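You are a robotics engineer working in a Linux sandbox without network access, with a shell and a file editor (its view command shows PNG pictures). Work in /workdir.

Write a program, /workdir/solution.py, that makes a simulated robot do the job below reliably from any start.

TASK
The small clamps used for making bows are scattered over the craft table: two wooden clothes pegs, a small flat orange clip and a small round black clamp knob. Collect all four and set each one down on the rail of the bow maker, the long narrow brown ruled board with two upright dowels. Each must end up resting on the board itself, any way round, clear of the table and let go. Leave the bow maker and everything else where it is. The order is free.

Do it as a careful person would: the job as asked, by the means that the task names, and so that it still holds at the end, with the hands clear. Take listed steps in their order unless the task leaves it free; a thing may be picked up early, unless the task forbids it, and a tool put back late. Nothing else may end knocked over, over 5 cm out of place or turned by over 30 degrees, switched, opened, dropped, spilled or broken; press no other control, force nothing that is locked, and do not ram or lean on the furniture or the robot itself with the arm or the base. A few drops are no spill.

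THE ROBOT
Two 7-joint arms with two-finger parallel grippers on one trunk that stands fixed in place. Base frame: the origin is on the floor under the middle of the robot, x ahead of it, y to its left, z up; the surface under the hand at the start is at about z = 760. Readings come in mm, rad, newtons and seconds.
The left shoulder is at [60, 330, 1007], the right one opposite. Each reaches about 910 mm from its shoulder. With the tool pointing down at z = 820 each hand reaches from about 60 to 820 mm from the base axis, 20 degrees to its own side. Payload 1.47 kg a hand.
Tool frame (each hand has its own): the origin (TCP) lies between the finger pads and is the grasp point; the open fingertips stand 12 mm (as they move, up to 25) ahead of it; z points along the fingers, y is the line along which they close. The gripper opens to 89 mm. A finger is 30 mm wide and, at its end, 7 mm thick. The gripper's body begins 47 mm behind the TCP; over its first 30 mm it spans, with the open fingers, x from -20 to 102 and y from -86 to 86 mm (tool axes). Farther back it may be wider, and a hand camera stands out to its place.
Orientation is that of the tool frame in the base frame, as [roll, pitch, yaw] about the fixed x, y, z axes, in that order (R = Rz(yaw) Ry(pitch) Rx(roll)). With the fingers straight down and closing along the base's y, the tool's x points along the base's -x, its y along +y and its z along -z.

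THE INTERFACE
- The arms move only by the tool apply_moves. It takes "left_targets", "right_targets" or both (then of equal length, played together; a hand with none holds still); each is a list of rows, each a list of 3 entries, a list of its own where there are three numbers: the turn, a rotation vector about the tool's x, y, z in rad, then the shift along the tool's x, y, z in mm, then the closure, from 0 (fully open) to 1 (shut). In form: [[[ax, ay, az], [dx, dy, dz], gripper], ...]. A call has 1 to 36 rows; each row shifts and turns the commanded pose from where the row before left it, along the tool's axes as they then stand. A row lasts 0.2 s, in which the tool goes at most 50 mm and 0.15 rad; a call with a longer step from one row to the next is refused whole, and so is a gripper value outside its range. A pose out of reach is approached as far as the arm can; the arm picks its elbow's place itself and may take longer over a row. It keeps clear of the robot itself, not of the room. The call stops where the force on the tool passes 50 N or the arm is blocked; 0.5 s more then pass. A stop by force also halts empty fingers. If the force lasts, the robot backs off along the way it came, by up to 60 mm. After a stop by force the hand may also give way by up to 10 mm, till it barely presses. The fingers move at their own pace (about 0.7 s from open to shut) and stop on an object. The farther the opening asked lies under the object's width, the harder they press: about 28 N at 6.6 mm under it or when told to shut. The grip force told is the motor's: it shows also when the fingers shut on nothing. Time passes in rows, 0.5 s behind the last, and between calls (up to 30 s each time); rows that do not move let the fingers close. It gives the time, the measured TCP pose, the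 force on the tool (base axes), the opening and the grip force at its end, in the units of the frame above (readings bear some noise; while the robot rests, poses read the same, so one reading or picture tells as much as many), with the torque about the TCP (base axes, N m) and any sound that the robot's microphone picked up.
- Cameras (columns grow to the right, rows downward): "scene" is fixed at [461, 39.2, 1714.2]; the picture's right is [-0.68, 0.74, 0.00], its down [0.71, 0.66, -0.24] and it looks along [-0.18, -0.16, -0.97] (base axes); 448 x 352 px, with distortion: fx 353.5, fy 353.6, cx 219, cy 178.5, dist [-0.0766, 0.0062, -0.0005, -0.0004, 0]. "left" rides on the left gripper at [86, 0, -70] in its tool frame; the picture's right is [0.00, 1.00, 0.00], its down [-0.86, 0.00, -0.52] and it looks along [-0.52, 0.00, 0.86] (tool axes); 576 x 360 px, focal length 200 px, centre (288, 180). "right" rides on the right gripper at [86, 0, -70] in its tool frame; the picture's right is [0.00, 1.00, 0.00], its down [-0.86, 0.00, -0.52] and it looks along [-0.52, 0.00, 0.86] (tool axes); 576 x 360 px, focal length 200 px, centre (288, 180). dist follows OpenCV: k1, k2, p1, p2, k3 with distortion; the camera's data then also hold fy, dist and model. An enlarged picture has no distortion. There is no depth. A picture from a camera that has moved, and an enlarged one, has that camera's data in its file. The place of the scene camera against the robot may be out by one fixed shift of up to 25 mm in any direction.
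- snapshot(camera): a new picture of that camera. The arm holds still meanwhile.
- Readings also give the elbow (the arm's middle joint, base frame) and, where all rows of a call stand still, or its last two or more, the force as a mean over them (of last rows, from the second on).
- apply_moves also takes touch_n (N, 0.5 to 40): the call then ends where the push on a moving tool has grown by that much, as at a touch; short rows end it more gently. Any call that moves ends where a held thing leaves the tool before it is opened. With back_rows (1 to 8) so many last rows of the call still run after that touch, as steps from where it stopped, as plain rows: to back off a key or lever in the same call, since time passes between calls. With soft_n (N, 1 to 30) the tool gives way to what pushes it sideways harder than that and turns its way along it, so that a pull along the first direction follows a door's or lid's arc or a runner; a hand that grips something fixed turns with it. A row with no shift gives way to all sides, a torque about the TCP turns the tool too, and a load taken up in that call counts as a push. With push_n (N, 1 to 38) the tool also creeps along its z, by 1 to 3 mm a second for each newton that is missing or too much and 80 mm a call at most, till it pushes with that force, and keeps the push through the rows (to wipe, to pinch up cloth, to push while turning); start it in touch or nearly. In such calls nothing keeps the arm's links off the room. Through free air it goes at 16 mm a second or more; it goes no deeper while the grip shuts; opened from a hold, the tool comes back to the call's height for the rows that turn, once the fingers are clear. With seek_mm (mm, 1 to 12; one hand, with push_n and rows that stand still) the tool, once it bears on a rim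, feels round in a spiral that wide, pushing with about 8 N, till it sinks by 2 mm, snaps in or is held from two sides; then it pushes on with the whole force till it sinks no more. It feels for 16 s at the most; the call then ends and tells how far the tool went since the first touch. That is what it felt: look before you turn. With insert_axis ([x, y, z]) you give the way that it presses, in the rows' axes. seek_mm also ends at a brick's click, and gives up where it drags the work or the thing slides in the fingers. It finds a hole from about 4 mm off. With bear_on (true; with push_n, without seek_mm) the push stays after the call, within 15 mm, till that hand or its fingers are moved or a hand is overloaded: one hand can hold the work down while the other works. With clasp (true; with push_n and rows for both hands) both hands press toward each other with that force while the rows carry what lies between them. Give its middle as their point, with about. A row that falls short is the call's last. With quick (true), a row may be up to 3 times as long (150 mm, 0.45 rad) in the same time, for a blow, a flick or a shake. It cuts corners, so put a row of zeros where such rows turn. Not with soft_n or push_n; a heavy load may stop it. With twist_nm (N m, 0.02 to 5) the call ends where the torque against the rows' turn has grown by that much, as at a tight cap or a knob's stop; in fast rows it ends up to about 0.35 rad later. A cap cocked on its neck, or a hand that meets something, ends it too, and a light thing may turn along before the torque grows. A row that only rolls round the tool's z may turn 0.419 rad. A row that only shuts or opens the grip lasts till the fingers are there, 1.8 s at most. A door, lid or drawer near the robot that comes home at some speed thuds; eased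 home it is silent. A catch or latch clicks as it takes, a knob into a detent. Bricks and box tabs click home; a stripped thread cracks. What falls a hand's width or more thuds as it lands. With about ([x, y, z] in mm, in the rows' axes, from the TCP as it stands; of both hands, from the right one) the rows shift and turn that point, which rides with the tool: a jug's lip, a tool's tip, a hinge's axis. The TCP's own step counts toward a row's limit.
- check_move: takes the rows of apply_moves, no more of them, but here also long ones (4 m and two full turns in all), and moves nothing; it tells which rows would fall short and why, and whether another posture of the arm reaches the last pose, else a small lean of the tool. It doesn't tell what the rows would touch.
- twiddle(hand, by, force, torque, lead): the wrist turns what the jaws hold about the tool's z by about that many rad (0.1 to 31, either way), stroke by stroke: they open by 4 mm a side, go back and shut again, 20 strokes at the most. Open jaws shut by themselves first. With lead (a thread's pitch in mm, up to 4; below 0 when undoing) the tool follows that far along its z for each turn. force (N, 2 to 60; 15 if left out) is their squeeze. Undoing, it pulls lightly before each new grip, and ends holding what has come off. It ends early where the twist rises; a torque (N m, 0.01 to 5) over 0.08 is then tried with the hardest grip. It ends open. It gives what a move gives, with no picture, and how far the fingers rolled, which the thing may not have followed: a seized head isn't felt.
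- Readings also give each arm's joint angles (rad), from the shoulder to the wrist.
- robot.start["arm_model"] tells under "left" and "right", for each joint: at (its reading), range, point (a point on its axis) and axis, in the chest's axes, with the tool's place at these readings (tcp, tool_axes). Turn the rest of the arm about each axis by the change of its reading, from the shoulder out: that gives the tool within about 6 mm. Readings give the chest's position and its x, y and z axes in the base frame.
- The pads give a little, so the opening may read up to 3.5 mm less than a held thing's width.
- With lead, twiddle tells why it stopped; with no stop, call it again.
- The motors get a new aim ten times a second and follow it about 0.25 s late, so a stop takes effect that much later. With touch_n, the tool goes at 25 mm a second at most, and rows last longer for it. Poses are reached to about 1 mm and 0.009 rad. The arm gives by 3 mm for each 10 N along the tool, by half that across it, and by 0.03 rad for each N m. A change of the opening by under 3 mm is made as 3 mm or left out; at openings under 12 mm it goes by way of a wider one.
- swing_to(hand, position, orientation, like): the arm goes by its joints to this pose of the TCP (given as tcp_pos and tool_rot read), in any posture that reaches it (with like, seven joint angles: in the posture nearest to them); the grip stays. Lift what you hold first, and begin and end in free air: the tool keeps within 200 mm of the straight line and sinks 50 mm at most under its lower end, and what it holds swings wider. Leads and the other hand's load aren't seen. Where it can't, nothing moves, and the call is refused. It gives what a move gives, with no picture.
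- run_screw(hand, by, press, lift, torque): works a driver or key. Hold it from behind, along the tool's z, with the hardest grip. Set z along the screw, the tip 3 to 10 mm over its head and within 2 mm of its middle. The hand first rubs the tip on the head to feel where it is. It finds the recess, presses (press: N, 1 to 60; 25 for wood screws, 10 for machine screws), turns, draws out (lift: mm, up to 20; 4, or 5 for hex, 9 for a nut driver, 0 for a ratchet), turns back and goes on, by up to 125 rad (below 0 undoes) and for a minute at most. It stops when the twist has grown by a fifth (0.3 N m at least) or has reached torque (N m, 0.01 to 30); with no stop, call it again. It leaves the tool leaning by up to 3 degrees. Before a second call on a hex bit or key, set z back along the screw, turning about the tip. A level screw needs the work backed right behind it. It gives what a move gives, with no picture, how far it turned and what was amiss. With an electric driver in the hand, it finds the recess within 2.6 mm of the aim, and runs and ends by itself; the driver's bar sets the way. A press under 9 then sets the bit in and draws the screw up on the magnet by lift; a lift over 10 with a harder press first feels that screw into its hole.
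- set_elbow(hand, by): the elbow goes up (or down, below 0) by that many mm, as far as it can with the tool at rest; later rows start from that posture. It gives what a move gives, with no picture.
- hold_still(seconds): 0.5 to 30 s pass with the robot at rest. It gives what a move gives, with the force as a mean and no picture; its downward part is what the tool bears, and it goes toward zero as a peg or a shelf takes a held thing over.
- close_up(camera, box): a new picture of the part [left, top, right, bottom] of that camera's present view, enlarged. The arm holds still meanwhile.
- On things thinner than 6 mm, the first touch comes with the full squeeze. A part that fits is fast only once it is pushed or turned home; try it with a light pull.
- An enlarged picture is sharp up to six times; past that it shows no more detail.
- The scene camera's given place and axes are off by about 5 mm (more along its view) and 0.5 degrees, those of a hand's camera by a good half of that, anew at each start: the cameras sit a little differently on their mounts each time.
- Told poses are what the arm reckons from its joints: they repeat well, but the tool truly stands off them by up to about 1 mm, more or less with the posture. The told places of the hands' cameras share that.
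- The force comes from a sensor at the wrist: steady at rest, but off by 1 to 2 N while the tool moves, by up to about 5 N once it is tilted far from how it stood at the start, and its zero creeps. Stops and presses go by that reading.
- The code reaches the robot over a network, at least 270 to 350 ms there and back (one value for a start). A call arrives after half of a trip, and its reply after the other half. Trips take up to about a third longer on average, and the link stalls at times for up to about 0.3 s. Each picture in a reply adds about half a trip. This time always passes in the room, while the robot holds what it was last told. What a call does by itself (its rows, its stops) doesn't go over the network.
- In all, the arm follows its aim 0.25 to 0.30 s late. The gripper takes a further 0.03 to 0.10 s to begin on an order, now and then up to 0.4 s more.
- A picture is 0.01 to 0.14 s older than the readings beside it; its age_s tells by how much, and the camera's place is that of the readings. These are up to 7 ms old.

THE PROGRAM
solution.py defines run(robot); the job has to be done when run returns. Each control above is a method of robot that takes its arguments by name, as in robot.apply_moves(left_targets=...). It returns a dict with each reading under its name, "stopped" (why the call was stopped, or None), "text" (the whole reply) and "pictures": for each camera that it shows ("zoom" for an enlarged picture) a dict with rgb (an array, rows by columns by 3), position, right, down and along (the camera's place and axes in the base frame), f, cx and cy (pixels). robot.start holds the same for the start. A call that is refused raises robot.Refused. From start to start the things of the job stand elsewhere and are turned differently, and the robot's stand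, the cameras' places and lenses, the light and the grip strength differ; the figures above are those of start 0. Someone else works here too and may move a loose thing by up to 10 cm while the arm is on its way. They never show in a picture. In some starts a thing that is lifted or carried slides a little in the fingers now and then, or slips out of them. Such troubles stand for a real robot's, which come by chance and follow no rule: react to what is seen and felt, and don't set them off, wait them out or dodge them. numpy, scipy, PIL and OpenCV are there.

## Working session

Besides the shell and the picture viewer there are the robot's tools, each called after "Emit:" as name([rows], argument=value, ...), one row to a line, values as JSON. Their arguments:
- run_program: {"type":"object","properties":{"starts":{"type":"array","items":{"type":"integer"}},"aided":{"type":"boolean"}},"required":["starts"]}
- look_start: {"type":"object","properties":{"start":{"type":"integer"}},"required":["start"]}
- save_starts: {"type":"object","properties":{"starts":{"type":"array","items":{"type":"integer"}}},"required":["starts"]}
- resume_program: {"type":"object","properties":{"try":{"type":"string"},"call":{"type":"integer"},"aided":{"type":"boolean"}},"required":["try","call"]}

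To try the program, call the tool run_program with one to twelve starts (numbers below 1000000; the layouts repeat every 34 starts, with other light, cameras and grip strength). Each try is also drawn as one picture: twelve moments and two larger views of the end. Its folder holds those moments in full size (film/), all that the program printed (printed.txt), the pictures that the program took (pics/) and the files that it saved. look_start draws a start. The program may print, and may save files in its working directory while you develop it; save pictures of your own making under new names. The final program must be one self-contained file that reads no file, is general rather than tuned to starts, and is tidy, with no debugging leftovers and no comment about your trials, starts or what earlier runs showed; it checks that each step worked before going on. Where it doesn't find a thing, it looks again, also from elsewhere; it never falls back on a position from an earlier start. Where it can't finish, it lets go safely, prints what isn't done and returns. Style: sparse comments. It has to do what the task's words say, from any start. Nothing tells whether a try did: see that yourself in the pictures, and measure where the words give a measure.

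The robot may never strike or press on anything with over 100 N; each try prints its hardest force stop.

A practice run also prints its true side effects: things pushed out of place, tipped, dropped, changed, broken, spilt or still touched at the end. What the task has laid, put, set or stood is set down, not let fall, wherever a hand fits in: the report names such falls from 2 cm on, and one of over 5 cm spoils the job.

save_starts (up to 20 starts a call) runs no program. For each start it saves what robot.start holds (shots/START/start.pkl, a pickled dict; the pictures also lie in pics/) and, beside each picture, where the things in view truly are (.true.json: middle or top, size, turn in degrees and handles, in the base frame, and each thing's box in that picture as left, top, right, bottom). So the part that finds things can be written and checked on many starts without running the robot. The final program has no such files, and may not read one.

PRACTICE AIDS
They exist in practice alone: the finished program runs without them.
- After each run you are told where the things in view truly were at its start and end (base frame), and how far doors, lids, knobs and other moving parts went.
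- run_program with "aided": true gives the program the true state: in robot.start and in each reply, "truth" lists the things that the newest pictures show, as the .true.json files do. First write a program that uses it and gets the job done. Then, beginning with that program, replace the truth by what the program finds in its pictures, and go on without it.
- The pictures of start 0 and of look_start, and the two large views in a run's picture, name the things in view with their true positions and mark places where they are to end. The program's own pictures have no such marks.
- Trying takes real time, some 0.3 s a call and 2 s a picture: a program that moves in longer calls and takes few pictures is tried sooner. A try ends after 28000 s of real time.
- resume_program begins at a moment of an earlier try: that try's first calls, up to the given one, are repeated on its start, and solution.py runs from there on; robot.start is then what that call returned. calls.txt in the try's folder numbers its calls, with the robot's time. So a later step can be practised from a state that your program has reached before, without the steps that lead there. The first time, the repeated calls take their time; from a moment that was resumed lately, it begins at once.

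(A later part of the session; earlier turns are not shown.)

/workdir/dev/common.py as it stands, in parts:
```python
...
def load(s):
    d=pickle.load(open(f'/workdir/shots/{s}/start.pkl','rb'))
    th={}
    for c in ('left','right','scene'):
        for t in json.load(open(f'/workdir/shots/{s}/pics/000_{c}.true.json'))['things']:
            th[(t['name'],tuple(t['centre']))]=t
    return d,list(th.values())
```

View /workdir/dev/m0a.png

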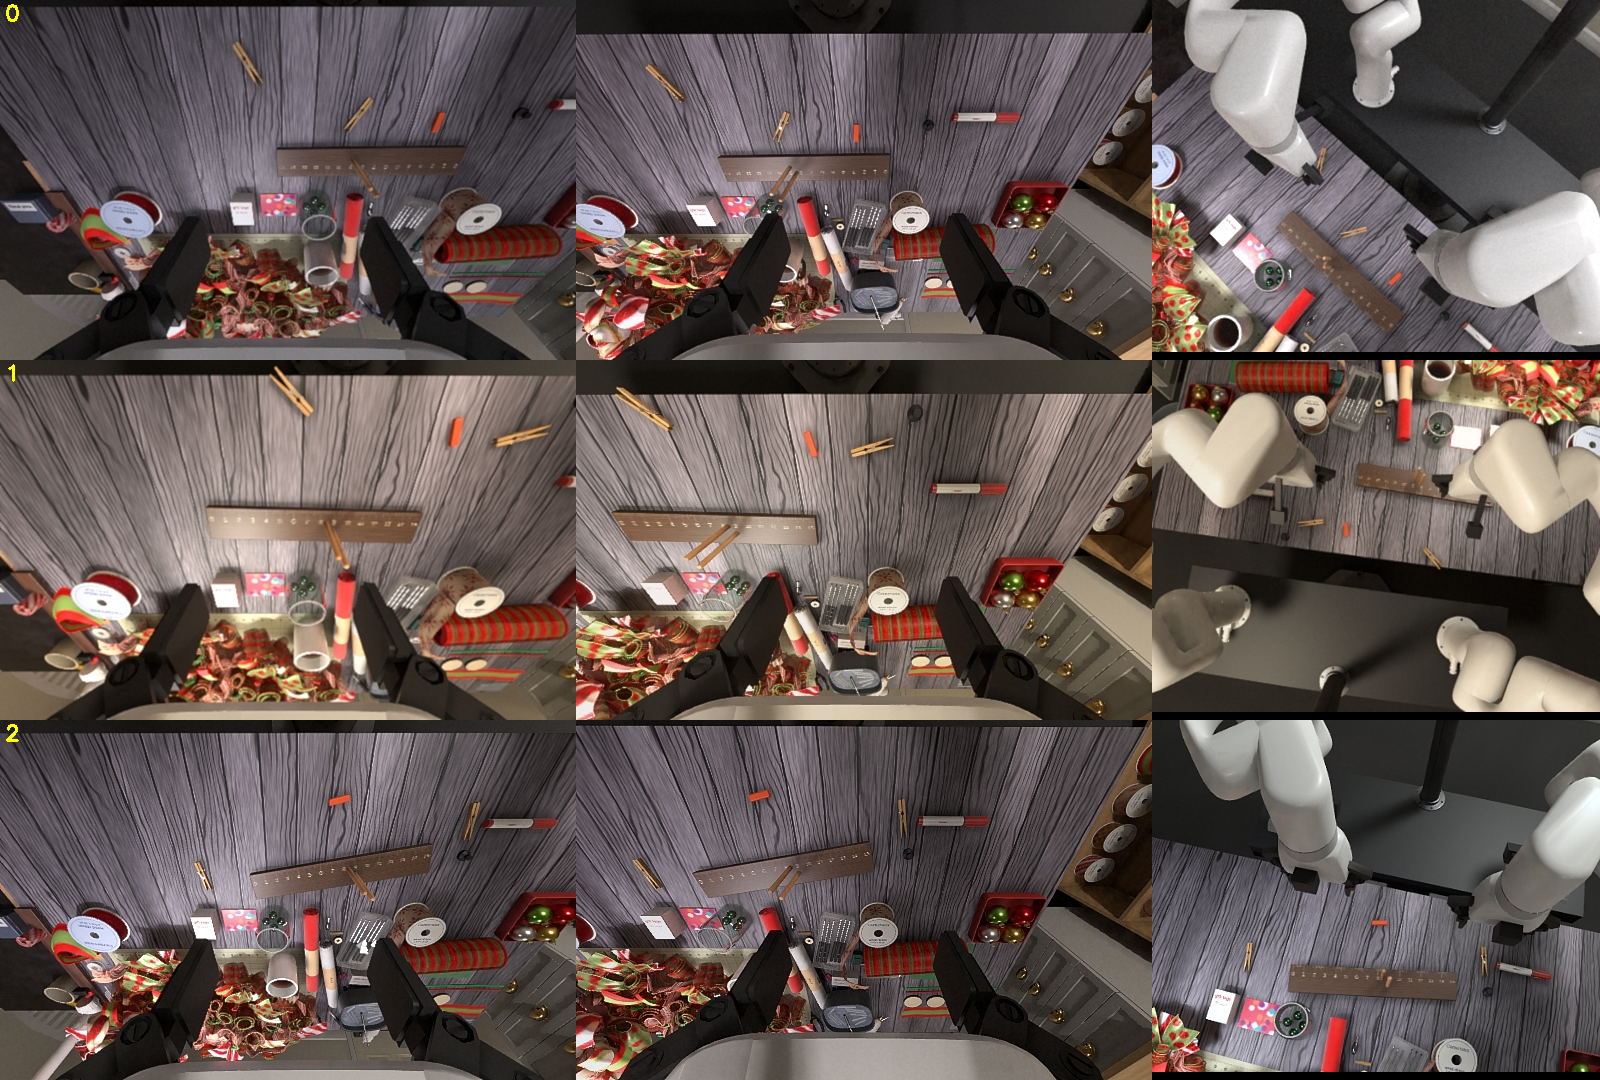

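View /workdir/dev/m0b.png

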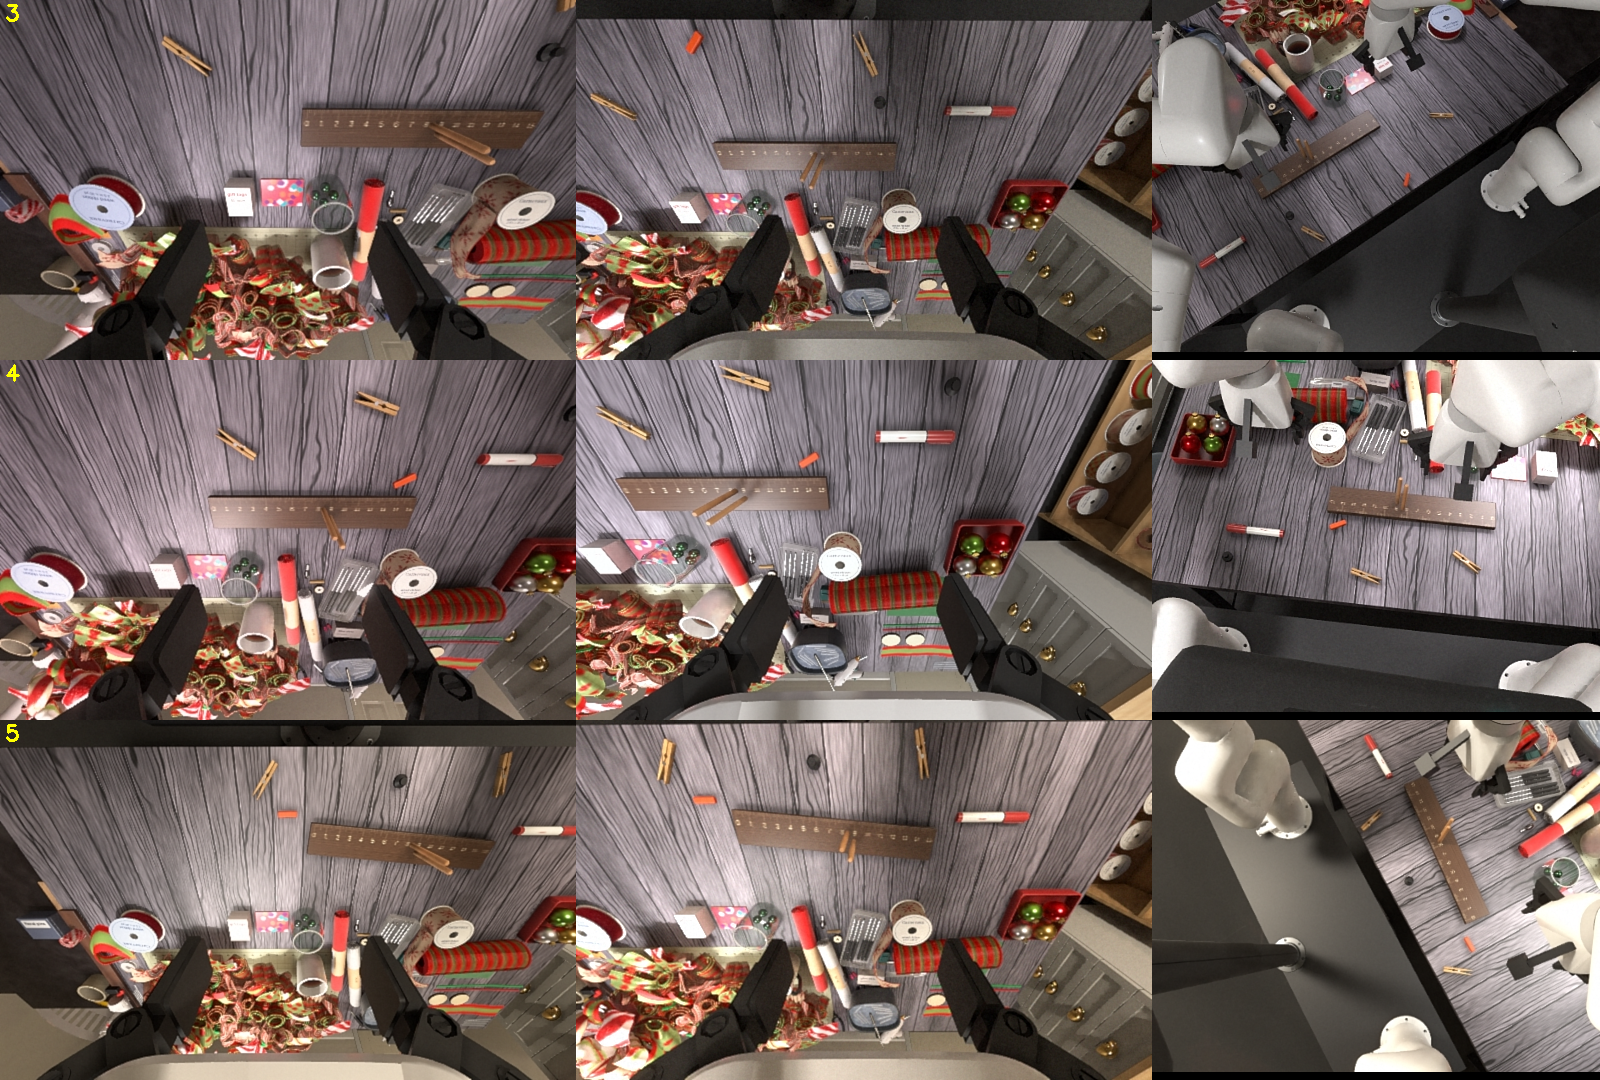

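View /workdir/dev/m12a.png

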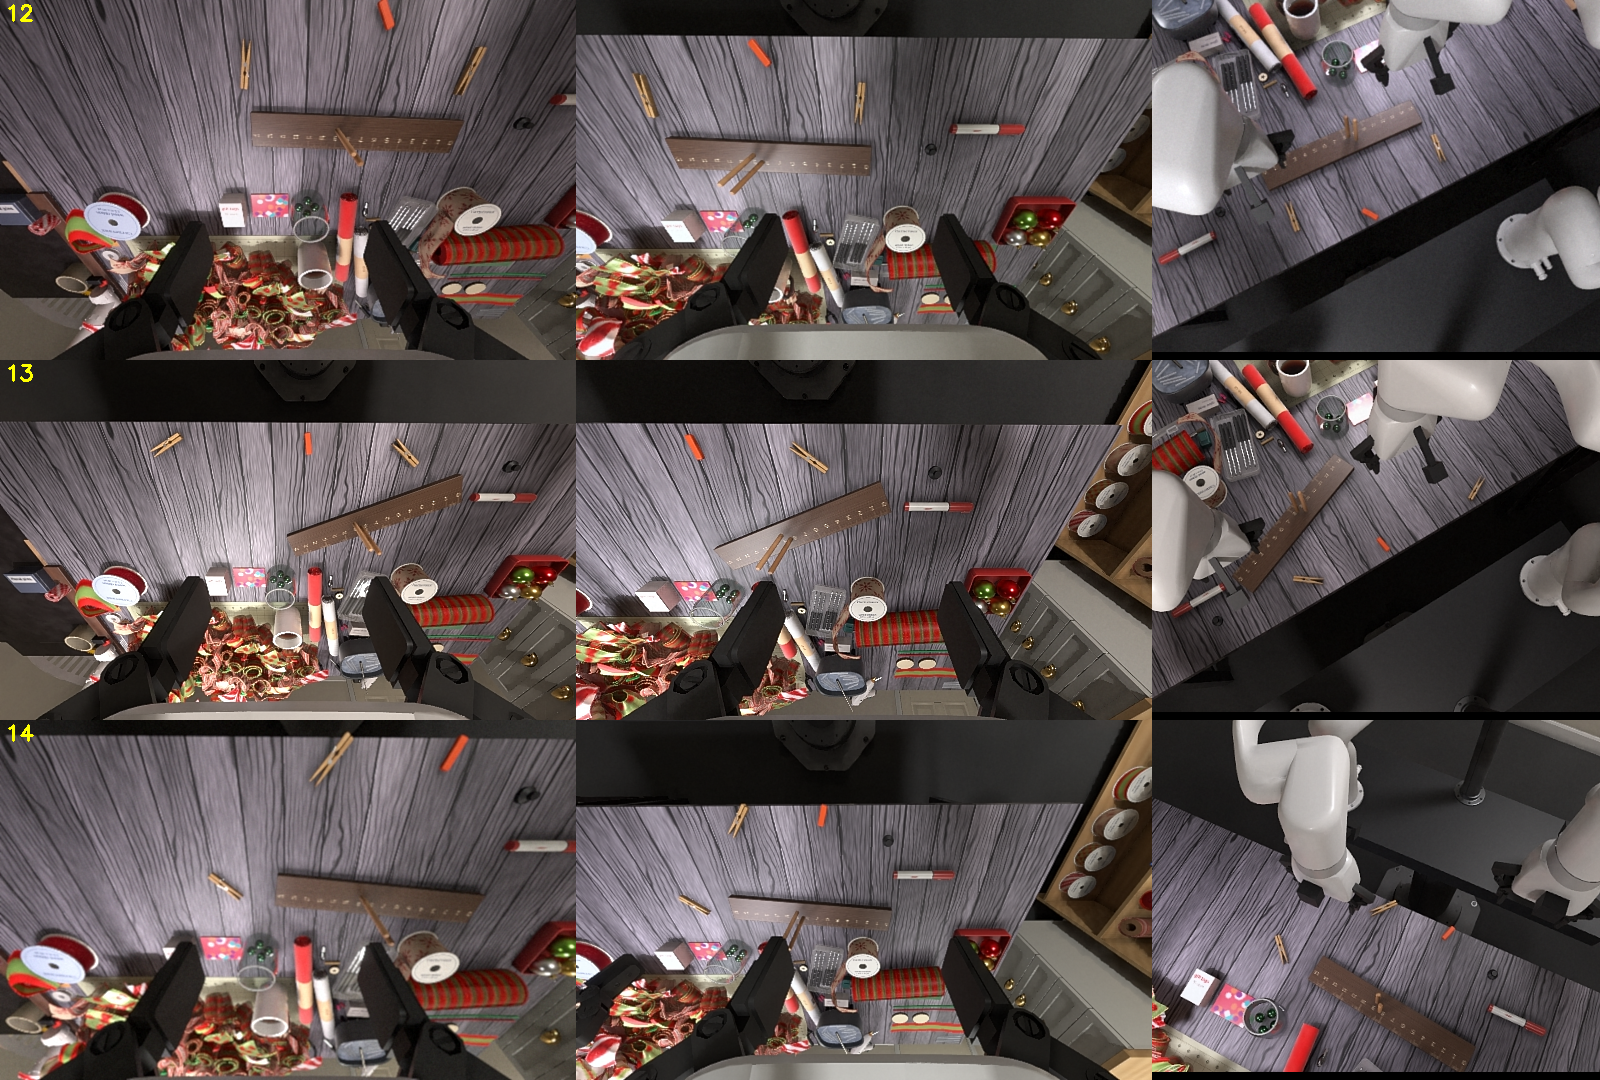

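```bash
cd /workdir; cat > solution.py <<'E'
import numpy as np, pickle
from scipy.spatial.transform import Rotation as Rot

def down(yaw, pitch=0.0):
    return (Rot.from_euler('z', yaw) * Rot.from_euler('y', pitch) * Rot.from_euler('xyz', [np.pi, 0, np.pi])).as_matrix()

class Bot:
    def __init__(s, robot):
        s.r = robot; s.last = robot.start; s.grip = {'left': 0., 'right': 0.}; s.log = []
    def pose(s, h):
        return np.array(s.last[h + '_tcp_pos']), Rot.from_euler('xyz', s.last[h + '_tool_rot']).as_matrix()
    def rows(s, h, p, R, g, n=None):
        p0, R0 = s.pose(h)
        rv = Rot.from_matrix(R0.T @ R).as_rotvec()
        n = n or max(1, int(np.ceil(max(np.linalg.norm(p - p0) / 40, np.linalg.norm(rv) / .14))))
        out = []
        for k in range(n):
            Rk = R0 @ Rot.from_rotvec(rv * k / n).as_matrix()
            out.append([(rv / n).tolist(), (Rk.T @ (p - p0) / n).tolist(), g])
        return out
    def go(s, h, p, R, g=None, **k):
        if g is not None: s.grip[h] = g
        r = s.r.apply_moves(**{h + '_targets': s.rows(h, np.array(p, float), R, s.grip[h])}, **k)
        s.last = r
        print(h, np.round(p), '->', r[h + '_tcp_pos'], r[h + '_tool_rot'], r[h + '_finger_gap'], r[h + '_wrist_force'], r[h + '_joint angles'], r['stopped'], list(r.get('pictures', {})), r['clock'])
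        return r
    def keep(s, tag, r):
        s.log.append((tag, r))

def run(robot):
    b = Bot(robot)
    T = {}
    for t in robot.start['truth']: T.setdefault(t['name'], []).append(t)
    r = b.go('left', [260, 230, 1100], down(0)); print(r['text'])
    b.go('right', [260, -230, 1100], down(0))
    for h in ('left', 'right'):
        r = robot.snapshot(camera=h); b.keep('survey', r)
    print(r['text'], r.keys())
    r = robot.close_up(camera='left', box=[144, 20, 432, 200]); b.keep('z', r); print(r['text'])
    print({k: (v.shape if k == 'rgb' else v) for k, v in r['pictures']['zoom'].items()})
    r = robot.close_up(camera='left', box=[0, 0, 576, 360]); b.keep('z', r)
    print({k: (v.shape if k == 'rgb' else v) for k, v in r['pictures']['zoom'].items()})
    b.go('right', [260, -400, 1100], down(0))
    for n in ('clamp knob', 'ribbon weight', 'clothes peg', 'bow maker'):
        c = T[n][-1]['centre']
        z = 860 if n != 'bow maker' else 950
        b.go('left', [b.pose('left')[0][0], b.pose('left')[0][1], 960], down(0))
        b.go('left', [c[0], c[1], 960], down(0))
        b.go('left', [c[0] - 30, c[1], z], down(0))
        r = robot.snapshot(camera='left'); b.keep(n, r)
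        p = r['pictures']['left']; d = np.array(c) - p['position']
        u = p['cx'] + p['f'] * d @ p['right'] / (d @ p['along']); v = p['cy'] + p['f'] * d @ p['down'] / (d @ p['along'])
        w = 50 if n != 'bow maker' else 100
        r = robot.close_up(camera='left', box=[int(u - w), int(v - w), int(u + w), int(v + w)]); b.keep(n + 'z', r)
        print({k: (v.shape if k == 'rgb' else v) for k, v in r['pictures']['zoom'].items()})
    b.go('left', [350, 100, 960], down(0))
    for g in (0, .3, .5, .65, .8, 1.):
        b.go('left', [350, 100, 795], down(0), g)
        b.go('left', [350, 100, 795], down(0), g)
        r = b.go('left', [350, 100, 765], down(0), g, touch_n=3); print(r['text'])
        b.go('left', [350, 100, 795], down(0), g)
    pickle.dump(b.log, open('log.pkl', 'wb'))
E
```

```text
(no output)
```

Emit:
run_program(starts=[0], aided=true)

```text
start 0: the program ran to its end; ended at 65 s after 52 calls; force stops 0; side effects: none; picture: runs/003_start0/film.png
truly, at the start (base frame, mm): clothes peg middle [334.0, -279.0, 765.0], turned -149.0 degrees; bow maker middle [518.0, -35.0, 824.0], turned -89.0 degrees; clothes peg middle [419.0, -74.0, 765.0], turned 148.0 degrees; ribbon weight middle [433.0, 88.0, 765.0], turned 88.0 degrees; clamp knob middle [417.0, 245.0, 770.0], turned 124.0 degrees; glass jar middle [635.0, -143.0, 807.0], turned 90.0 degrees; jingle bell middle [621.0, -146.0, 774.0], turned 128.0 degrees; jingle bell middle [641.0, -165.0, 774.0], turned 170.0 degrees; jingle bell middle [640.0, -126.0, 774.0], turned 88.0 degrees; painted wood ornament middle [643.0, -235.0, 763.0], turned 90.0 degrees; box of gift tags middle [643.0, -319.0, 780.0], turned 90.0 degrees; jingle bell middle [661.0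, -144.0, 774.0], turned -150.0 degrees; snowflake ribbon spool middle [636.0, 221.0, 793.0], turned 90.0 degrees; marker pen middle [400.0, 360.0, 769.0], turned 90.0 degrees
truly, at the end (base frame, mm): clothes peg middle [334.0, -279.0, 765.0], turned -149.0 degrees; bow maker middle [518.0, -35.0, 824.0], turned -89.0 degrees; clothes peg middle [419.0, -74.0, 765.0], turned 148.0 degrees; ribbon weight middle [433.0, 88.0, 765.0], turned 88.0 degrees; clamp knob middle [417.0, 245.0, 770.0], turned 124.0 degrees; marker pen middle [400.0, 360.0, 769.0], turned 90.0 degrees; snowflake ribbon spool middle [636.0, 221.0, 793.0], turned 90.0 degrees; silver light bulb middle [653.0, 1.0, 767.0], turned 178.0 degrees; rope offcut middle [688.0, 27.0, 764.0], turned 92.0 degrees; jingle bell middle [621.0, -146.0, 774.0], turned 128.0 degrees; clear tool case middle [715.0, 102.0, 773.0], turned 166.0 degrees; jingle bell middle [640.0, -126.0, 774.0], turned 88.0 degrees; tool case lid middle [719.0, 103.0, 787.0], turned to -0.0 degrees (shut 0.0, open 110.0); star wood slice middle [714.0, 35.0, 764.0], turned 90.0 degrees; glass jar middle [635.0, -143.0, 807.0], turned 90.0 degrees; wired end of the snowflake spool middle [725.0, 152.0, 830.0], turned to -0.2 degrees (shut 0.0, open 70.0)
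truly, parts that move: wired end of the snowflake spool turns from 0 (shut) to 70 (open) degrees: -0.2 at the start, -0.2 to -0.2 on the way, -0.2 at the end; tool case lid turns from 0 (shut) to 110 (open) degrees: -0 at the start, -0 to -0 on the way, -0 at the end
eft_elbow: [108.1, 287.1, 1296.9]
right_tcp_pos: [260.7, -399.0, 1101.0]
right_tool_rot: [3.14, -0.005, -3.142]
right_wrist_force: [0.2, -0.1, -0.1]
right_ft_torque: [0.02, 0.03, 0.0]
right_finger_gap: 88.8
right_finger_force: 0.0
right_joint angles: [1.093, -1.288, -0.515, 2.272, -0.557, 2.051, -2.484]
right_elbow: [-41.0, -580.0, 1133.0]
left joints allow a turn about the tool's z of: [0.524, -5.585]
chest position: [-0.1, 0.0, 1007.0]
chest axes: [[1.0, 0.0, 0.0], [0.0, 1.0, 0.0], [0.0, 0.0, 1.0]]
stopped in row 1 (left hand): the force on the tool changed by as much as was asked; the commanded pose now lies on the row's line, as far along as the tool got
left [350 100 795] -> [349.6, 100.2, 794.9] [-3.136, 0.005, 3.141] 18.0 [0.0, 0.0, 0.1] [0.972, 0.005, -0.302, 2.615, 0.005, 0.513, -2.475] None [] 59.9
left [350 100 795] -> [349.7, 100.0, 794.8] [3.14, 0.0, -3.141] 0.0 [0.1, 0.0, 0.1] [0.972, 0.01, -0.3, 2.606, 0.005, 0.525, -2.475] None [] 61.5
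left [350 100 795] -> [349.7, 100.0, 794.8] [3.14, 0.0, -3.141] 0.0 [0.1, 0.0, 0.1] [0.972, 0.01, -0.3, 2.606, 0.005, 0.525, -2.475] None [] 62.5
left [350 100 765] -> [350.6, 100.5, 784.3] [3.14, 0.0, -3.141] 0.0 [0.1, 0.5, 1.2] [0.967, 0.047, -0.295, 2.608, 0.028, 0.49, -2.494] stopped in row 1 (left hand): the force on the tool changed by as much as was asked; the commanded pose now lies on the row's line, as far along as the tool got [] 64.2
clock: 64.2
left_tcp_pos: [350.6, 100.5, 784.3]
left_tool_rot: [3.14, 0.0, -3.141]
left_wrist_force: [0.1, 0.5, 1.2]
left_ft_torque: [-0.01, 0.01, 0.01]
left_finger_gap: 0.0
left_finger_force: 23.0
left_joint angles: [0.967, 0.047, -0.295, 2.608, 0.028, 0.49, -2.494]
left_elbow: [109.0, 286.1, 1296.9]
right_tcp_pos: [260.7, -399.0, 1101.0]
right_tool_rot: [3.14, -0.005, -3.142]
right_wrist_force: [-0.3, 0.2, 0.2]
right_ft_torque: [-0.03, -0.04, 0.0]
right_finger_gap: 88.8
right_finger_force: 0.1
right_joint angles: [1.093, -1.288, -0.515, 2.272, -0.557, 2.051, -2.484]
right_elbow: [-40.9, -579.8, 1133.1]
left joints allow a turn about the tool's z of: [0.524, -5.585]
chest position: [-0.1, 0.0, 1007.0]
chest axes: [[1.0, 0.0, 0.0], [0.0, 1.0, 0.0], [0.0, 0.0, 1.0]]
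stopped in row 1 (left hand): the force on the tool changed by as much as was asked; the commanded pose now lies on the row's line, as far along as the tool got
left [350 100 795] -> [349.4, 99.5, 795.0] [-3.141, 0.0, 3.14] 0.0 [0.3, 0.0, 0.1] [0.967, 0.01, -0.293, 2.606, 0.005, 0.525, -2.473] None [] 65.2
```

```bash
cd /workdir; ls runs/003_start0 runs/003_start0/*/; grep -v '^\(left_\|right_\|chest\|clock\|stopped\)' runs/003_start0/printed.txt | cut -c1-330 | head -70; python3 - <<'E'
import pickle,cv2,numpy as np
L=pickle.load(open('/workdir/runs/003_start0/log.pkl','rb'))
ims=[]
for t,r in L:
    for c,p in r['pictures'].items():
        print(t,c,p['rgb'].shape)
        im=p['rgb']; s=min(576/im.shape[1],400/im.shape[0]); im=cv2.resize(im,None,fx=s,fy=s,interpolation=cv2.INTER_AREA)
        o=np.zeros((400,576,3),np.uint8); o[:im.shape[0],:im.shape[1]]=im; ims.append(o)
while len(ims)%3: ims.append(ims[0]*0)
cv2.imwrite('/workdir/dev/a.png',np.vstack([np.hstack(ims[i:i+3]) for i in range(0,len(ims),3)])[:,:,::-1])
E
```

```text
runs/003_start0:
calls.txt
film
film.png
log.pkl
pics
printed.txt
solution.py

runs/003_start0/film/:
00_0s.png
01_5s.png
02_11s.png
03_17s.png
04_23s.png
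05_29s.png
06_40s.png
07_46s.png
08_51s.png
09_56s.png
10_61s.png
11_65s.png

runs/003_start0/pics/:
000_left.json
000_left.png
000_right.json
000_right.png
000_scene.json
000_scene.png
003_left.json
003_left.png
004_right.json
004_right.png
005_zoom.json
005_zoom.png
006_zoom.json
006_zoom.png
013_left.json
013_left.png
014_zoom.json
014_zoom.png
019_left.json
019_left.png
020_zoom.json
020_zoom.png
025_left.json
025_left.png
026_zoom.json
026_zoom.png
031_left.json
031_left.png
032_zoom.json
032_zoom.png
left [ 260  230 1100] -> [259.8, 230.1, 1099.7] [3.142, 0.002, -3.14] 88.8 [-0.1, -0.1, 0.0] [0.81, -0.881, -0.187, 2.334, -0.145, 1.677, -2.466] None [] 1.9
left joints allow a turn about the tool's z of: [2.269, -6.283]
right [ 260 -230 1100] -> [259.5, -230.7, 1100.2] [3.14, 0.005, 3.14] 88.8 [-0.3, -0.6, -0.7] [1.229, -0.983, -0.38, 2.321, -0.325, 1.754, -2.192] None [] 3.5
taken dict_keys(['stopped', 'text', 'taken', 'truth', 'pictures'])
2.00 times; it has an f, cx and cy of its own
{'position': array([ 173.5,  230.1, 1169.9]), 'right': array([-0.    ,  1.    ,  0.0015]), 'down': array([ 8.563e-01, -7.000e-04,  5.164e-01]), 'along': array([ 0.5164,  0.0013, -0.8563]), 'f': 399.5, 'cx': 288.0, 'cy': 320.0, 'age_s': 0.027, 'rgb': (360, 576, 3)}
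{'position': array([ 173.5,  230.1, 1169.9]), 'right': array([-0.    ,  1.    ,  0.0015]), 'down': array([ 8.563e-01, -7.000e-04,  5.164e-01]), 'along': array([ 0.5164,  0.0013, -0.8563]), 'f': 199.7, 'cx': 288.0, 'cy': 180.0, 'age_s': 0.018, 'rgb': (360, 576, 3)}
right [ 260 -400 1100] -> [260.8, -399.0, 1101.1] [3.141, -0.005, -3.142] 88.8 [0.2, 0.5, 0.1] [1.094, -1.288, -0.515, 2.272, -0.557, 2.051, -2.484] None [] 8.1
left [260. 230. 960.] -> [260.0, 229.7, 959.8] [3.14, -0.002, 3.141] 88.8 [-0.1, -0.2, -0.3] [0.784, -0.956, -0.255, 2.765, -0.213, 1.326, -2.452] None [] 9.7
left [417. 245. 960.] -> [417.6, 245.4, 961.0] [3.142, -0.002, 3.141] 88.8 [-0.1, 0.2, -0.3] [0.834, -0.396, -0.546, 2.391, -0.227, 1.107, -2.716] None [] 11.5
left [387. 245. 860.] -> [386.8, 244.9, 860.1] [3.14, -0.002, 3.141] 88.8 [0.3, -0.1, -0.1] [0.82, -0.325, -0.579, 2.656, -0.253, 0.778, -2.691] None [] 12.9
{'position': array([299.8, 245.7, 930.1]), 'right': array([2.0e-04, 1.0e+00, 1.5e-03]), 'down': array([ 8.564e-01, -8.000e-04,  5.164e-01]), 'along': array([ 0.5164,  0.0011, -0.8564]), 'f': 719.1, 'cx': 295.2, 'cy': 115.2, 'age_s': 0.038, 'rgb': (360, 576, 3)}
left [387. 245. 960.] -> [385.7, 244.9, 960.3] [-3.14, 0.005, -3.142] 88.8 [0.0, 0.0, 0.1] [0.798, -0.515, -0.482, 2.489, -0.257, 1.124, -2.66] None [] 15.3
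left [433.  88. 960.] -> [434.1, 87.7, 960.1] [-3.141, 0.002, -3.14] 88.8 [-0.3, 0.2, -0.2] [0.963, -0.077, -0.379, 2.142, -0.035, 1.07, -2.538] None [] 17.2
left [403.  88. 860.] -> [402.9, 87.8, 859.3] [3.14, 0.0, 3.141] 88.8 [0.1, -0.1, -0.3] [0.962, -0.003, -0.347, 2.382, -0.005, 0.764, -2.522] None [] 18.6
{'position': array([316.3,  88.7, 929.4]), 'right': array([-2.0e-04,  1.0e+00,  2.3e-03]), 'down': array([ 0.8562, -0.0011,  0.5166]), 'along': array([ 0.5166,  0.0021, -0.8562]), 'f': 719.1, 'cx': 295.2, 'cy': 126.0, 'age_s': 0.045, 'rgb': (360, 576, 3)}
left [403.  88. 960.] -> [403.2, 88.4, 960.6] [-3.141, 0.004, 3.141] 88.8 [0.2, -0.3, 0.0] [0.946, -0.168, -0.316, 2.232, -0.061, 1.066, -2.478] None [] 21.0
left [419. -74. 960.] -> [418.7, -74.6, 959.9] [3.14, -0.005, 3.141] 88.8 [-0.7, -0.1, 0.0] [1.086, 0.255, -0.271, 1.752, 0.077, 1.15, -2.349] None [] 22.9
left [389. -74. 860.] -> [389.9, -73.5, 860.5] [-3.14, 0.0, -3.14] 88.8 [0.2, 0.2, 0.5] [1.091, 0.3, -0.22, 1.988, 0.086, 0.86, -2.314] None [] 24.3
{'position': array([303. , -72.7, 929.9]), 'right': array([-1.e-03,  1.e+00, -3.e-04]), 'down': array([0.8564, 0.001 , 0.5162]), 'along': array([ 5.162e-01,  2.000e-04, -8.564e-01]), 'f': 719.1, 'cx': 295.2, 'cy': 129.6, 'age_s': 0.018, 'rgb': (360, 576, 3)}
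left [390. -74. 960.] -> [390.0, -73.7, 959.9] [-3.14, 0.0, -3.14] 88.8 [0.0, 0.1, -0.1] [1.075, 0.18, -0.206, 1.847, 0.042, 1.119, -2.285] None [] 26.8
left [518. -35. 960.] -> [517.6, -34.7, 959.3] [3.142, -0.002, -3.14] 88.8 [0.1, 0.0, 0.0] [0.925, 0.414, -0.314, 1.539, 0.134, 1.211, -2.552] None [] 28.6
left [488. -35. 950.] -> [488.0, -34.9, 950.6] [-3.14, 0.002, -3.14] 88.8 [-0.2, -0.1, -0.2] [0.965, 0.333, -0.302, 1.676, 0.108, 1.147, -2.506] None [] 29.8
{'position': array([ 401.6,  -34.2, 1020. ]), 'right': array([-1.4e-03,  1.0e+00,  1.0e-04]), 'down': array([0.8566, 0.0011, 0.516 ]), 'along': array([ 5.160e-01,  8.000e-04, -8.566e-01]), 'f': 359.5, 'cx': 289.8, 'cy': 183.6, 'age_s': 0.038, 'rgb': (360, 576, 3)}
left [350 100 960] -> [350.0, 100.3, 959.6] [3.142, 0.0, -3.141] 88.8 [0.0, 0.1, 0.0] [1.007, -0.342, -0.309, 2.391, -0.117, 1.08, -2.372] None [] 32.7
left [350 100 795] -> [350.1, 100.6, 795.5] [3.14, -0.002, 3.141] 88.8 [-0.1, -0.1, 0.3] [1.011, 0.01, -0.34, 2.604, 0.005, 0.531, -2.477] None [] 34.5
left [350 100 795] -> [350.9, 99.7, 795.5] [3.14, -0.002, 3.141] 88.8 [0.0, 0.1, 0.1] [1.011, 0.012, -0.339, 2.602, 0.007, 0.529, -2.477] None [] 35.6
left [350 100 765] -> [349.8, 99.9, 772.1] [-3.141, -0.002, 3.141] 88.8 [0.0, 0.6, 1.4] [1.002, 0.087, -0.321, 2.613, 0.065, 0.449, -2.519] stopped in row 1 (left hand): the force on the tool changed by as much as was asked; the commanded pose now lies on the row's line, as far along as the tool got [] 37.7
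left joints allow a turn about the tool's z of: [0.524, -6.283]
left [350 100 795] -> [349.5, 101.0, 794.7] [3.14, 0.01, 3.141] 88.8 [0.0, -0.2, -0.2] [1.0, 0.005, -0.33, 2.616, -0.012, 0.513, -2.459] None [] 38.7
left [350 100 795] -> [350.2, 99.2, 794.9] [3.14, -0.002, -3.141] 61.9 [0.1, -0.1, 0.0] [1.0, 0.016, -0.328, 2.601, 0.009, 0.529, -2.477] None [] 40.3
left [350 100 795] -> [349.6, 100.0, 795.0] [3.14, -0.002, -3.141] 61.9 [0.1, 0.1, -0.1] [1.0, 0.012, -0.328, 2.604, 0.007, 0.529, -2.475] None [] 41.3
left [350 100 765] -> [350.6, 100.2, 780.8] [3.14, -0.002, -3.141] 61.9 [-0.1, 0.7, 1.7] [0.995, 0.059, -0.319, 2.608, 0.042, 0.478, -2.503] stopped in row 1 (left hand): the force on the tool changed by as much as was asked; the commanded pose now lies on the row's line, as far along as the tool got [] 43.1
left joints allow a turn about the tool's z of: [0.524, -5.585]
left [350 100 795] -> [349.5, 100.0, 794.2] [-3.138, 0.002, 3.141] 61.9 [0.2, -0.1, -0.1] [0.993, 0.01, -0.321, 2.613, 0.009, 0.515, -2.478] None [] 44.1
left [350 100 795] -> [349.7, 99.6, 795.3] [-3.138, 0.003, 3.141] 44.9 [-0.2, 0.0, -0.2] [0.993, 0.007, -0.321, 2.611, 0.007, 0.52, -2.477] None [] 45.7
left [350 100 795] -> [350.6, 100.1, 795.3] [3.14, -0.003, -3.142] 44.9 [-0.1, -0.1, 0.1] [0.991, 0.012, -0.321, 2.602, 0.007, 0.532, -2.478] None [] 46.7
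left [350 100 765] -> [350.6, 99.8, 783.7] [3.138, -0.003, -3.142] 44.9 [0.0, 0.3, 0.8] [0.988, 0.052, -0.312, 2.604, 0.033, 0.492, -2.498] stopped in row 1 (left hand): the force on the tool changed by as much as was asked; the commanded pose now lies on the row's line, as far along as the tool got [] 48.4
left joints allow a turn about the tool's z of: [0.524, -5.585]
left [350 100 795] -> [349.4, 100.9, 794.5] [3.14, -0.003, -3.142] 44.9 [-0.1, 0.1, 0.1] [0.984, 0.01, -0.314, 2.608, 0.007, 0.527, -2.477] None [] 49.4
left [350 100 795] -> [350.8, 99.3, 795.0] [-3.136, 0.005, -3.141] 30.7 [0.4, -0.1, 0.5] [0.984, 0.01, -0.314, 2.609, 0.009, 0.517, -2.478] None [] 51.0
left [350 100 795] -> [349.8, 100.2, 795.0] [3.14, -0.001, -3.142] 30.7 [0.0, -0.3, 0.1] [0.984, 0.01, -0.312, 2.606, 0.007, 0.527, -2.477] None [] 52.0
left [350 100 765] -> [350.5, 99.5, 784.7] [3.14, -0.001, -3.142] 30.7 [0.3, 0.3, 1.2] [0.981, 0.047, -0.305, 2.608, 0.03, 0.492, -2.492] stopped in row 1 (left hand): the force on the tool changed by as much as was asked; the commanded pose now lies on the row's line, as far along as the tool got [] 53.7
left joints allow a turn about the tool's z of: [0.524, -5.585]
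left [350 100 795] -> [348.7, 101.1, 794.6] [3.14, -0.001, -3.142] 30.7 [-0.1, 0.1, -0.1] [0.979, 0.009, -0.307, 2.611, 0.003, 0.524, -2.475] None [] 54.7
left [350 100 795] -> [350.6, 99.4, 795.7] [3.14, -0.001, -3.142] 18.0 [-0.2, 0.0, 0.2] [0.979, 0.012, -0.307, 2.602, 0.007, 0.531, -2.475] None [] 56.2
left [350 100 795] -> [349.8, 100.3, 794.8] [3.14, -0.001, -3.142] 18.0 [0.0, 0.1, 0.2] [0.977, 0.012, -0.307, 2.606, 0.007, 0.525, -2.477] None [] 57.3
left [350 100 765] -> [350.3, 99.9, 785.3] [3.14, -0.001, -3.142] 18.0 [0.1, 0.5, 0.8] [0.974, 0.044, -0.3, 2.608, 0.026, 0.494, -2.491] stopped in row 1 (left hand): the force on the tool changed by as much as was asked; the commanded pose now lies on the row's line, as far along as the tool got [] 58.9
left joints allow a turn about the tool's z of: [0.524, -5.585]
left [350 100 795] -> [349.6, 100.2, 794.9] [-3.136, 0.005, 3.141] 18.0 [0.0, 0.0, 0.1] [0.972, 0.005, -0.302, 2.615, 0.005, 0.513, -2.475] None [] 59.9
left [350 100 795] -> [349.7, 100.0, 794.8] [3.14, 0.0, -3.141] 0.0 [0.1, 0.0, 0.1] [0.972, 0.01, -0.3, 2.606, 0.005, 0.525, -2.475] None [] 61.5
left [350 100 795] -> [349.7, 100.0, 794.8] [3.14, 0.0, -3.141] 0.0 [0.1, 0.0, 0.1] [0.972, 0.01, -0.3, 2.606, 0.005, 0.525, -2.475] None [] 62.5
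left [350 100 765] -> [350.6, 100.5, 784.3] [3.14, 0.0, -3.141] 0.0 [0.1, 0.5, 1.2] [0.967, 0.047, -0.295, 2.608, 0.028, 0.49, -2.494] stopped in row 1 (left hand): the force on the tool changed by as much as was asked; the commanded pose now lies on the row's line, as far along as the tool got [] 64.2
left joints allow a turn about the tool's z of: [0.524, -5.585]
left [350 100 795] -> [349.4, 99.5, 795.0] [-3.141, 0.0, 3.14] 0.0 [0.3, 0.0, 0.1] [0.967, 0.01, -0.293, 2.606, 0.005, 0.525, -2.473] None [] 65.2
survey left (360, 576, 3)
survey right (360, 576, 3)
z zoom (360, 576, 3)
z zoom (360, 576, 3)
clamp knob left (360, 576, 3)
clamp knobz zoom (360, 576, 3)
ribbon weight left (360, 576, 3)
ribbon weightz zoom (360, 576, 3)
clothes peg left (360, 576, 3)
clothes pegz zoom (360, 576, 3)
bow maker left (360, 576, 3)
bow makerz zoom (360, 576, 3)
```

View /workdir/dev/a.png

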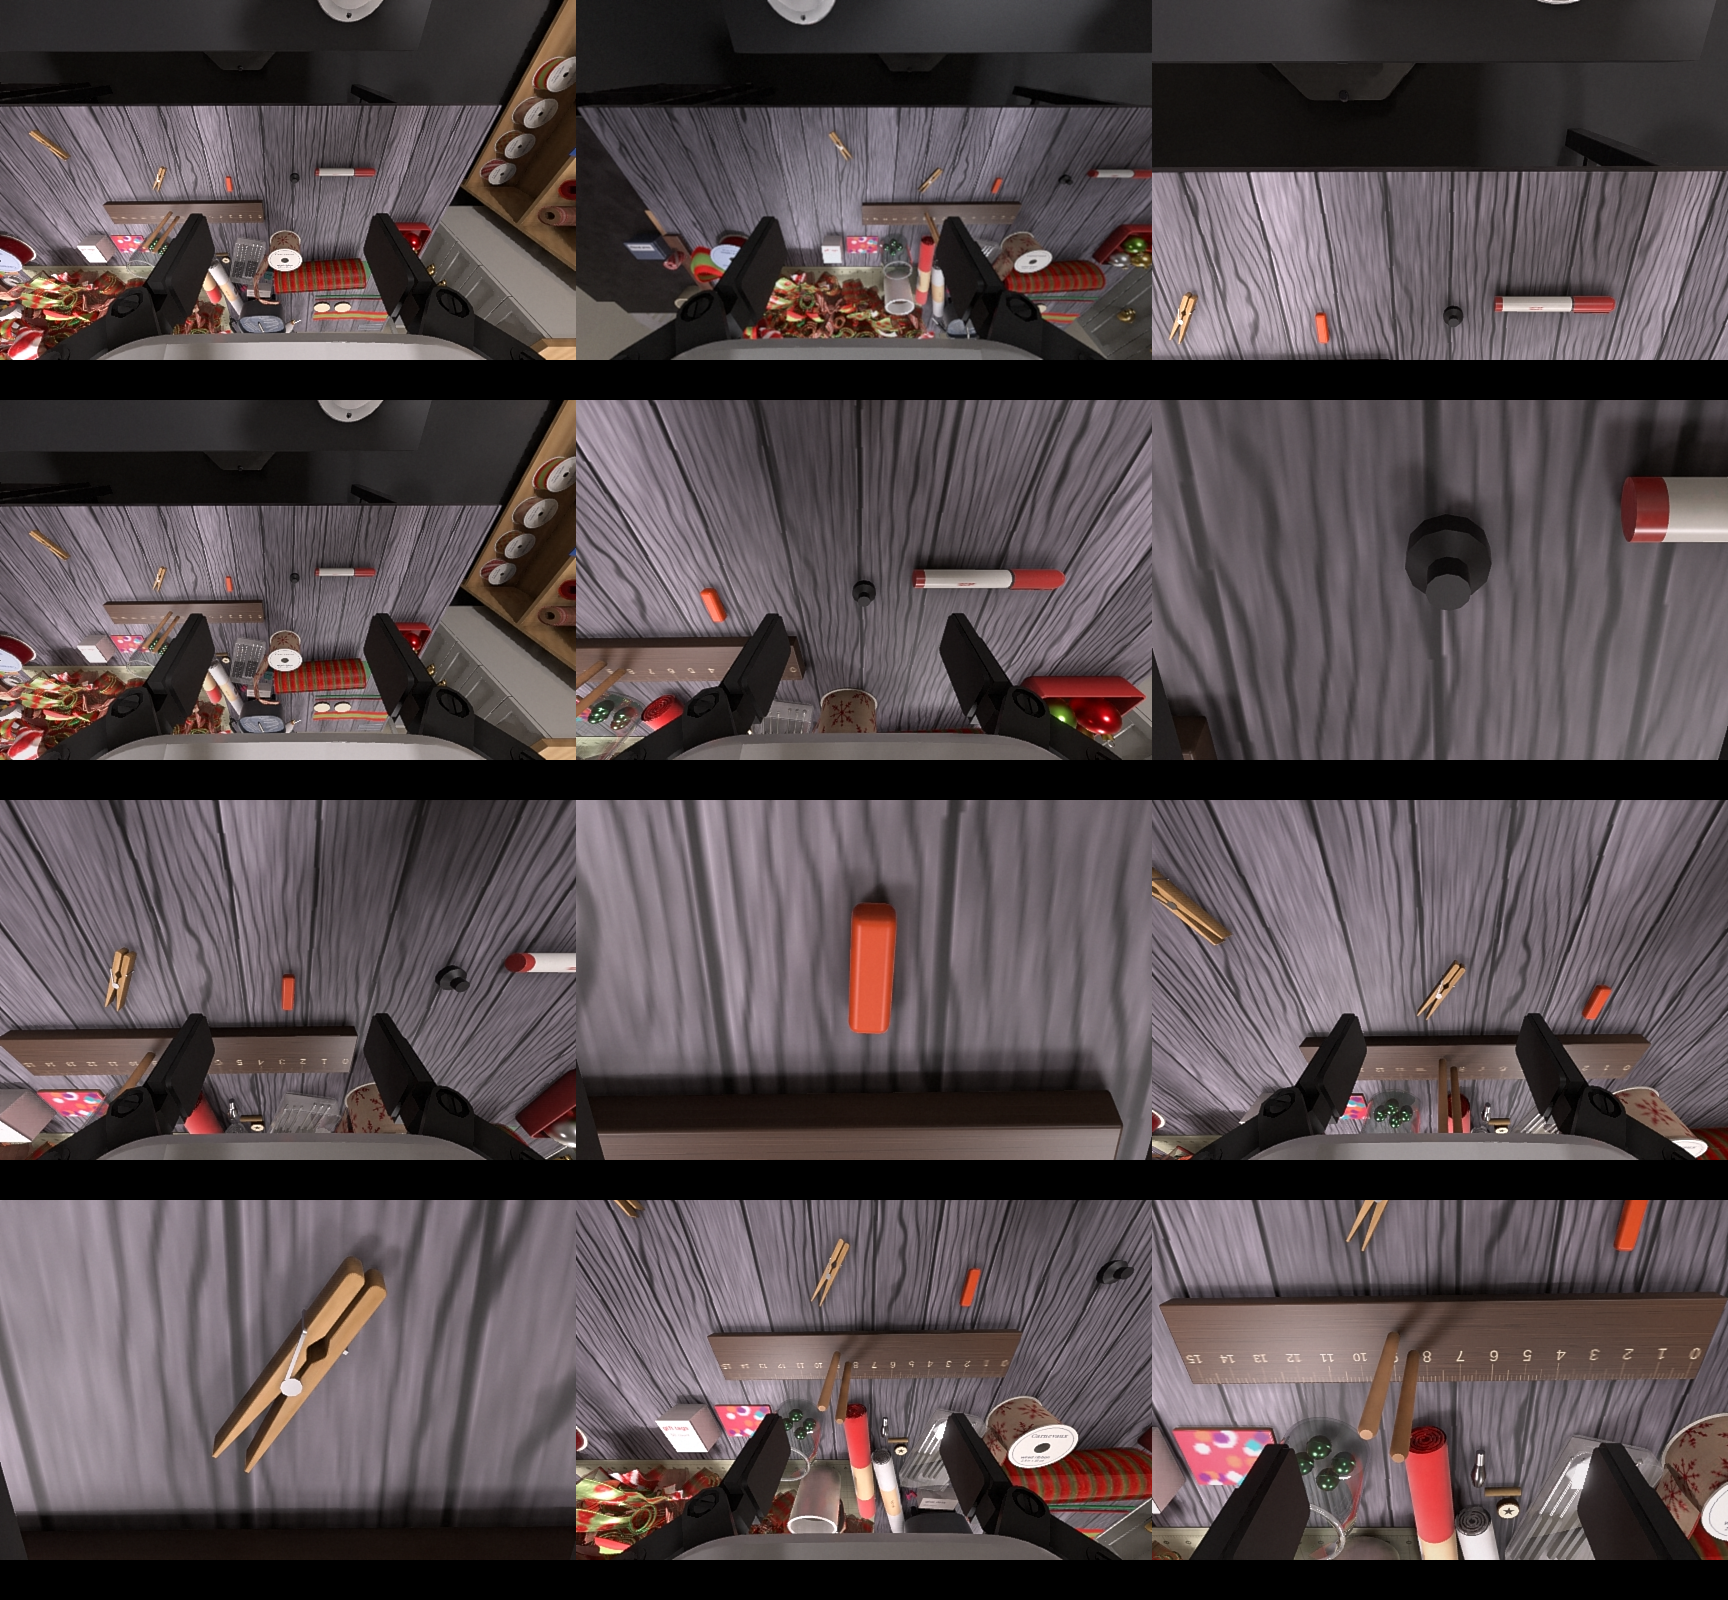

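```bash
cd /workdir; python3 - <<'E'
s=open('solution.py').read()
s=s[:s.index('def run(')]
open('dev/lib0.py','w').write(s)
s+='''
def run(robot):
    b = Bot(robot)
    b.go('right', [260, -420, 1100], down(0))
    print([k for k in b.last])
    def chk(h, p, psi):
        p0, R0 = b.pose(h)
        rows = [[[0,0,0], (R0.T @ (np.array(p) - p0)).tolist(), 0.], [[0,0,-psi],[0,0,0],0.], [[0,0,0],[0,0,65],0.]]
        r = robot.check_move(**{h + '_targets': rows})
        print(h, p, psi, r)
    chk('left', [400, 200, 850], 0)
    chk('left', [400, 200, 850], -0.9)
    chk('left', [400, 200, 850], 4.7)
    chk('left', [500, -400, 850], 0)
    chk('left', [280, -400, 850], 0)
    b.go('left', [505, 120, 900], down(0), .8)
    b.go('left', [515, 120, 815], down(0))
    b.go('left', [515, 120, 795], down(0), touch_n=2)
    b.go('left', [450, 120, 1000], down(0))
    for X in ([0, 0, 1.], [-1., 0, 0]):
        Z = np.array([0, -1., 0]); X = np.array(X); R = np.stack([X, np.cross(Z, X), Z], 1)
        P = np.array([400, -60, 1150.])
        try:
            b.last = robot.swing_to(hand='left', position=P.tolist(), orientation=Rot.from_matrix(R).as_euler('xyz').tolist())
        except robot.Refused as e:
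            print('refused', e); continue
        for g in (0, .55, .68, .86):
            b.go('left', P, R, g); b.go('left', P, R, g)
            p = robot.start['pictures']['scene']; d = P + [0, 70, 0] - p['position']
            u = p['cx'] + p['f'] * d @ p['right'] / (d @ p['along']); v = p['cy'] + p['f'] * d @ p['down'] / (d @ p['along'])
            r = robot.close_up(camera='scene', box=[int(u - 110), int(v - 90), int(u + 110), int(v + 90)])
            r['pose'] = b.pose('left'); r['gap'] = b.last['left_finger_gap']; b.keep('g', r)
    pickle.dump(b.log, open('log.pkl', 'wb'))
'''
open('solution.py','w').write(s)
E
```

```text
(no output)
```

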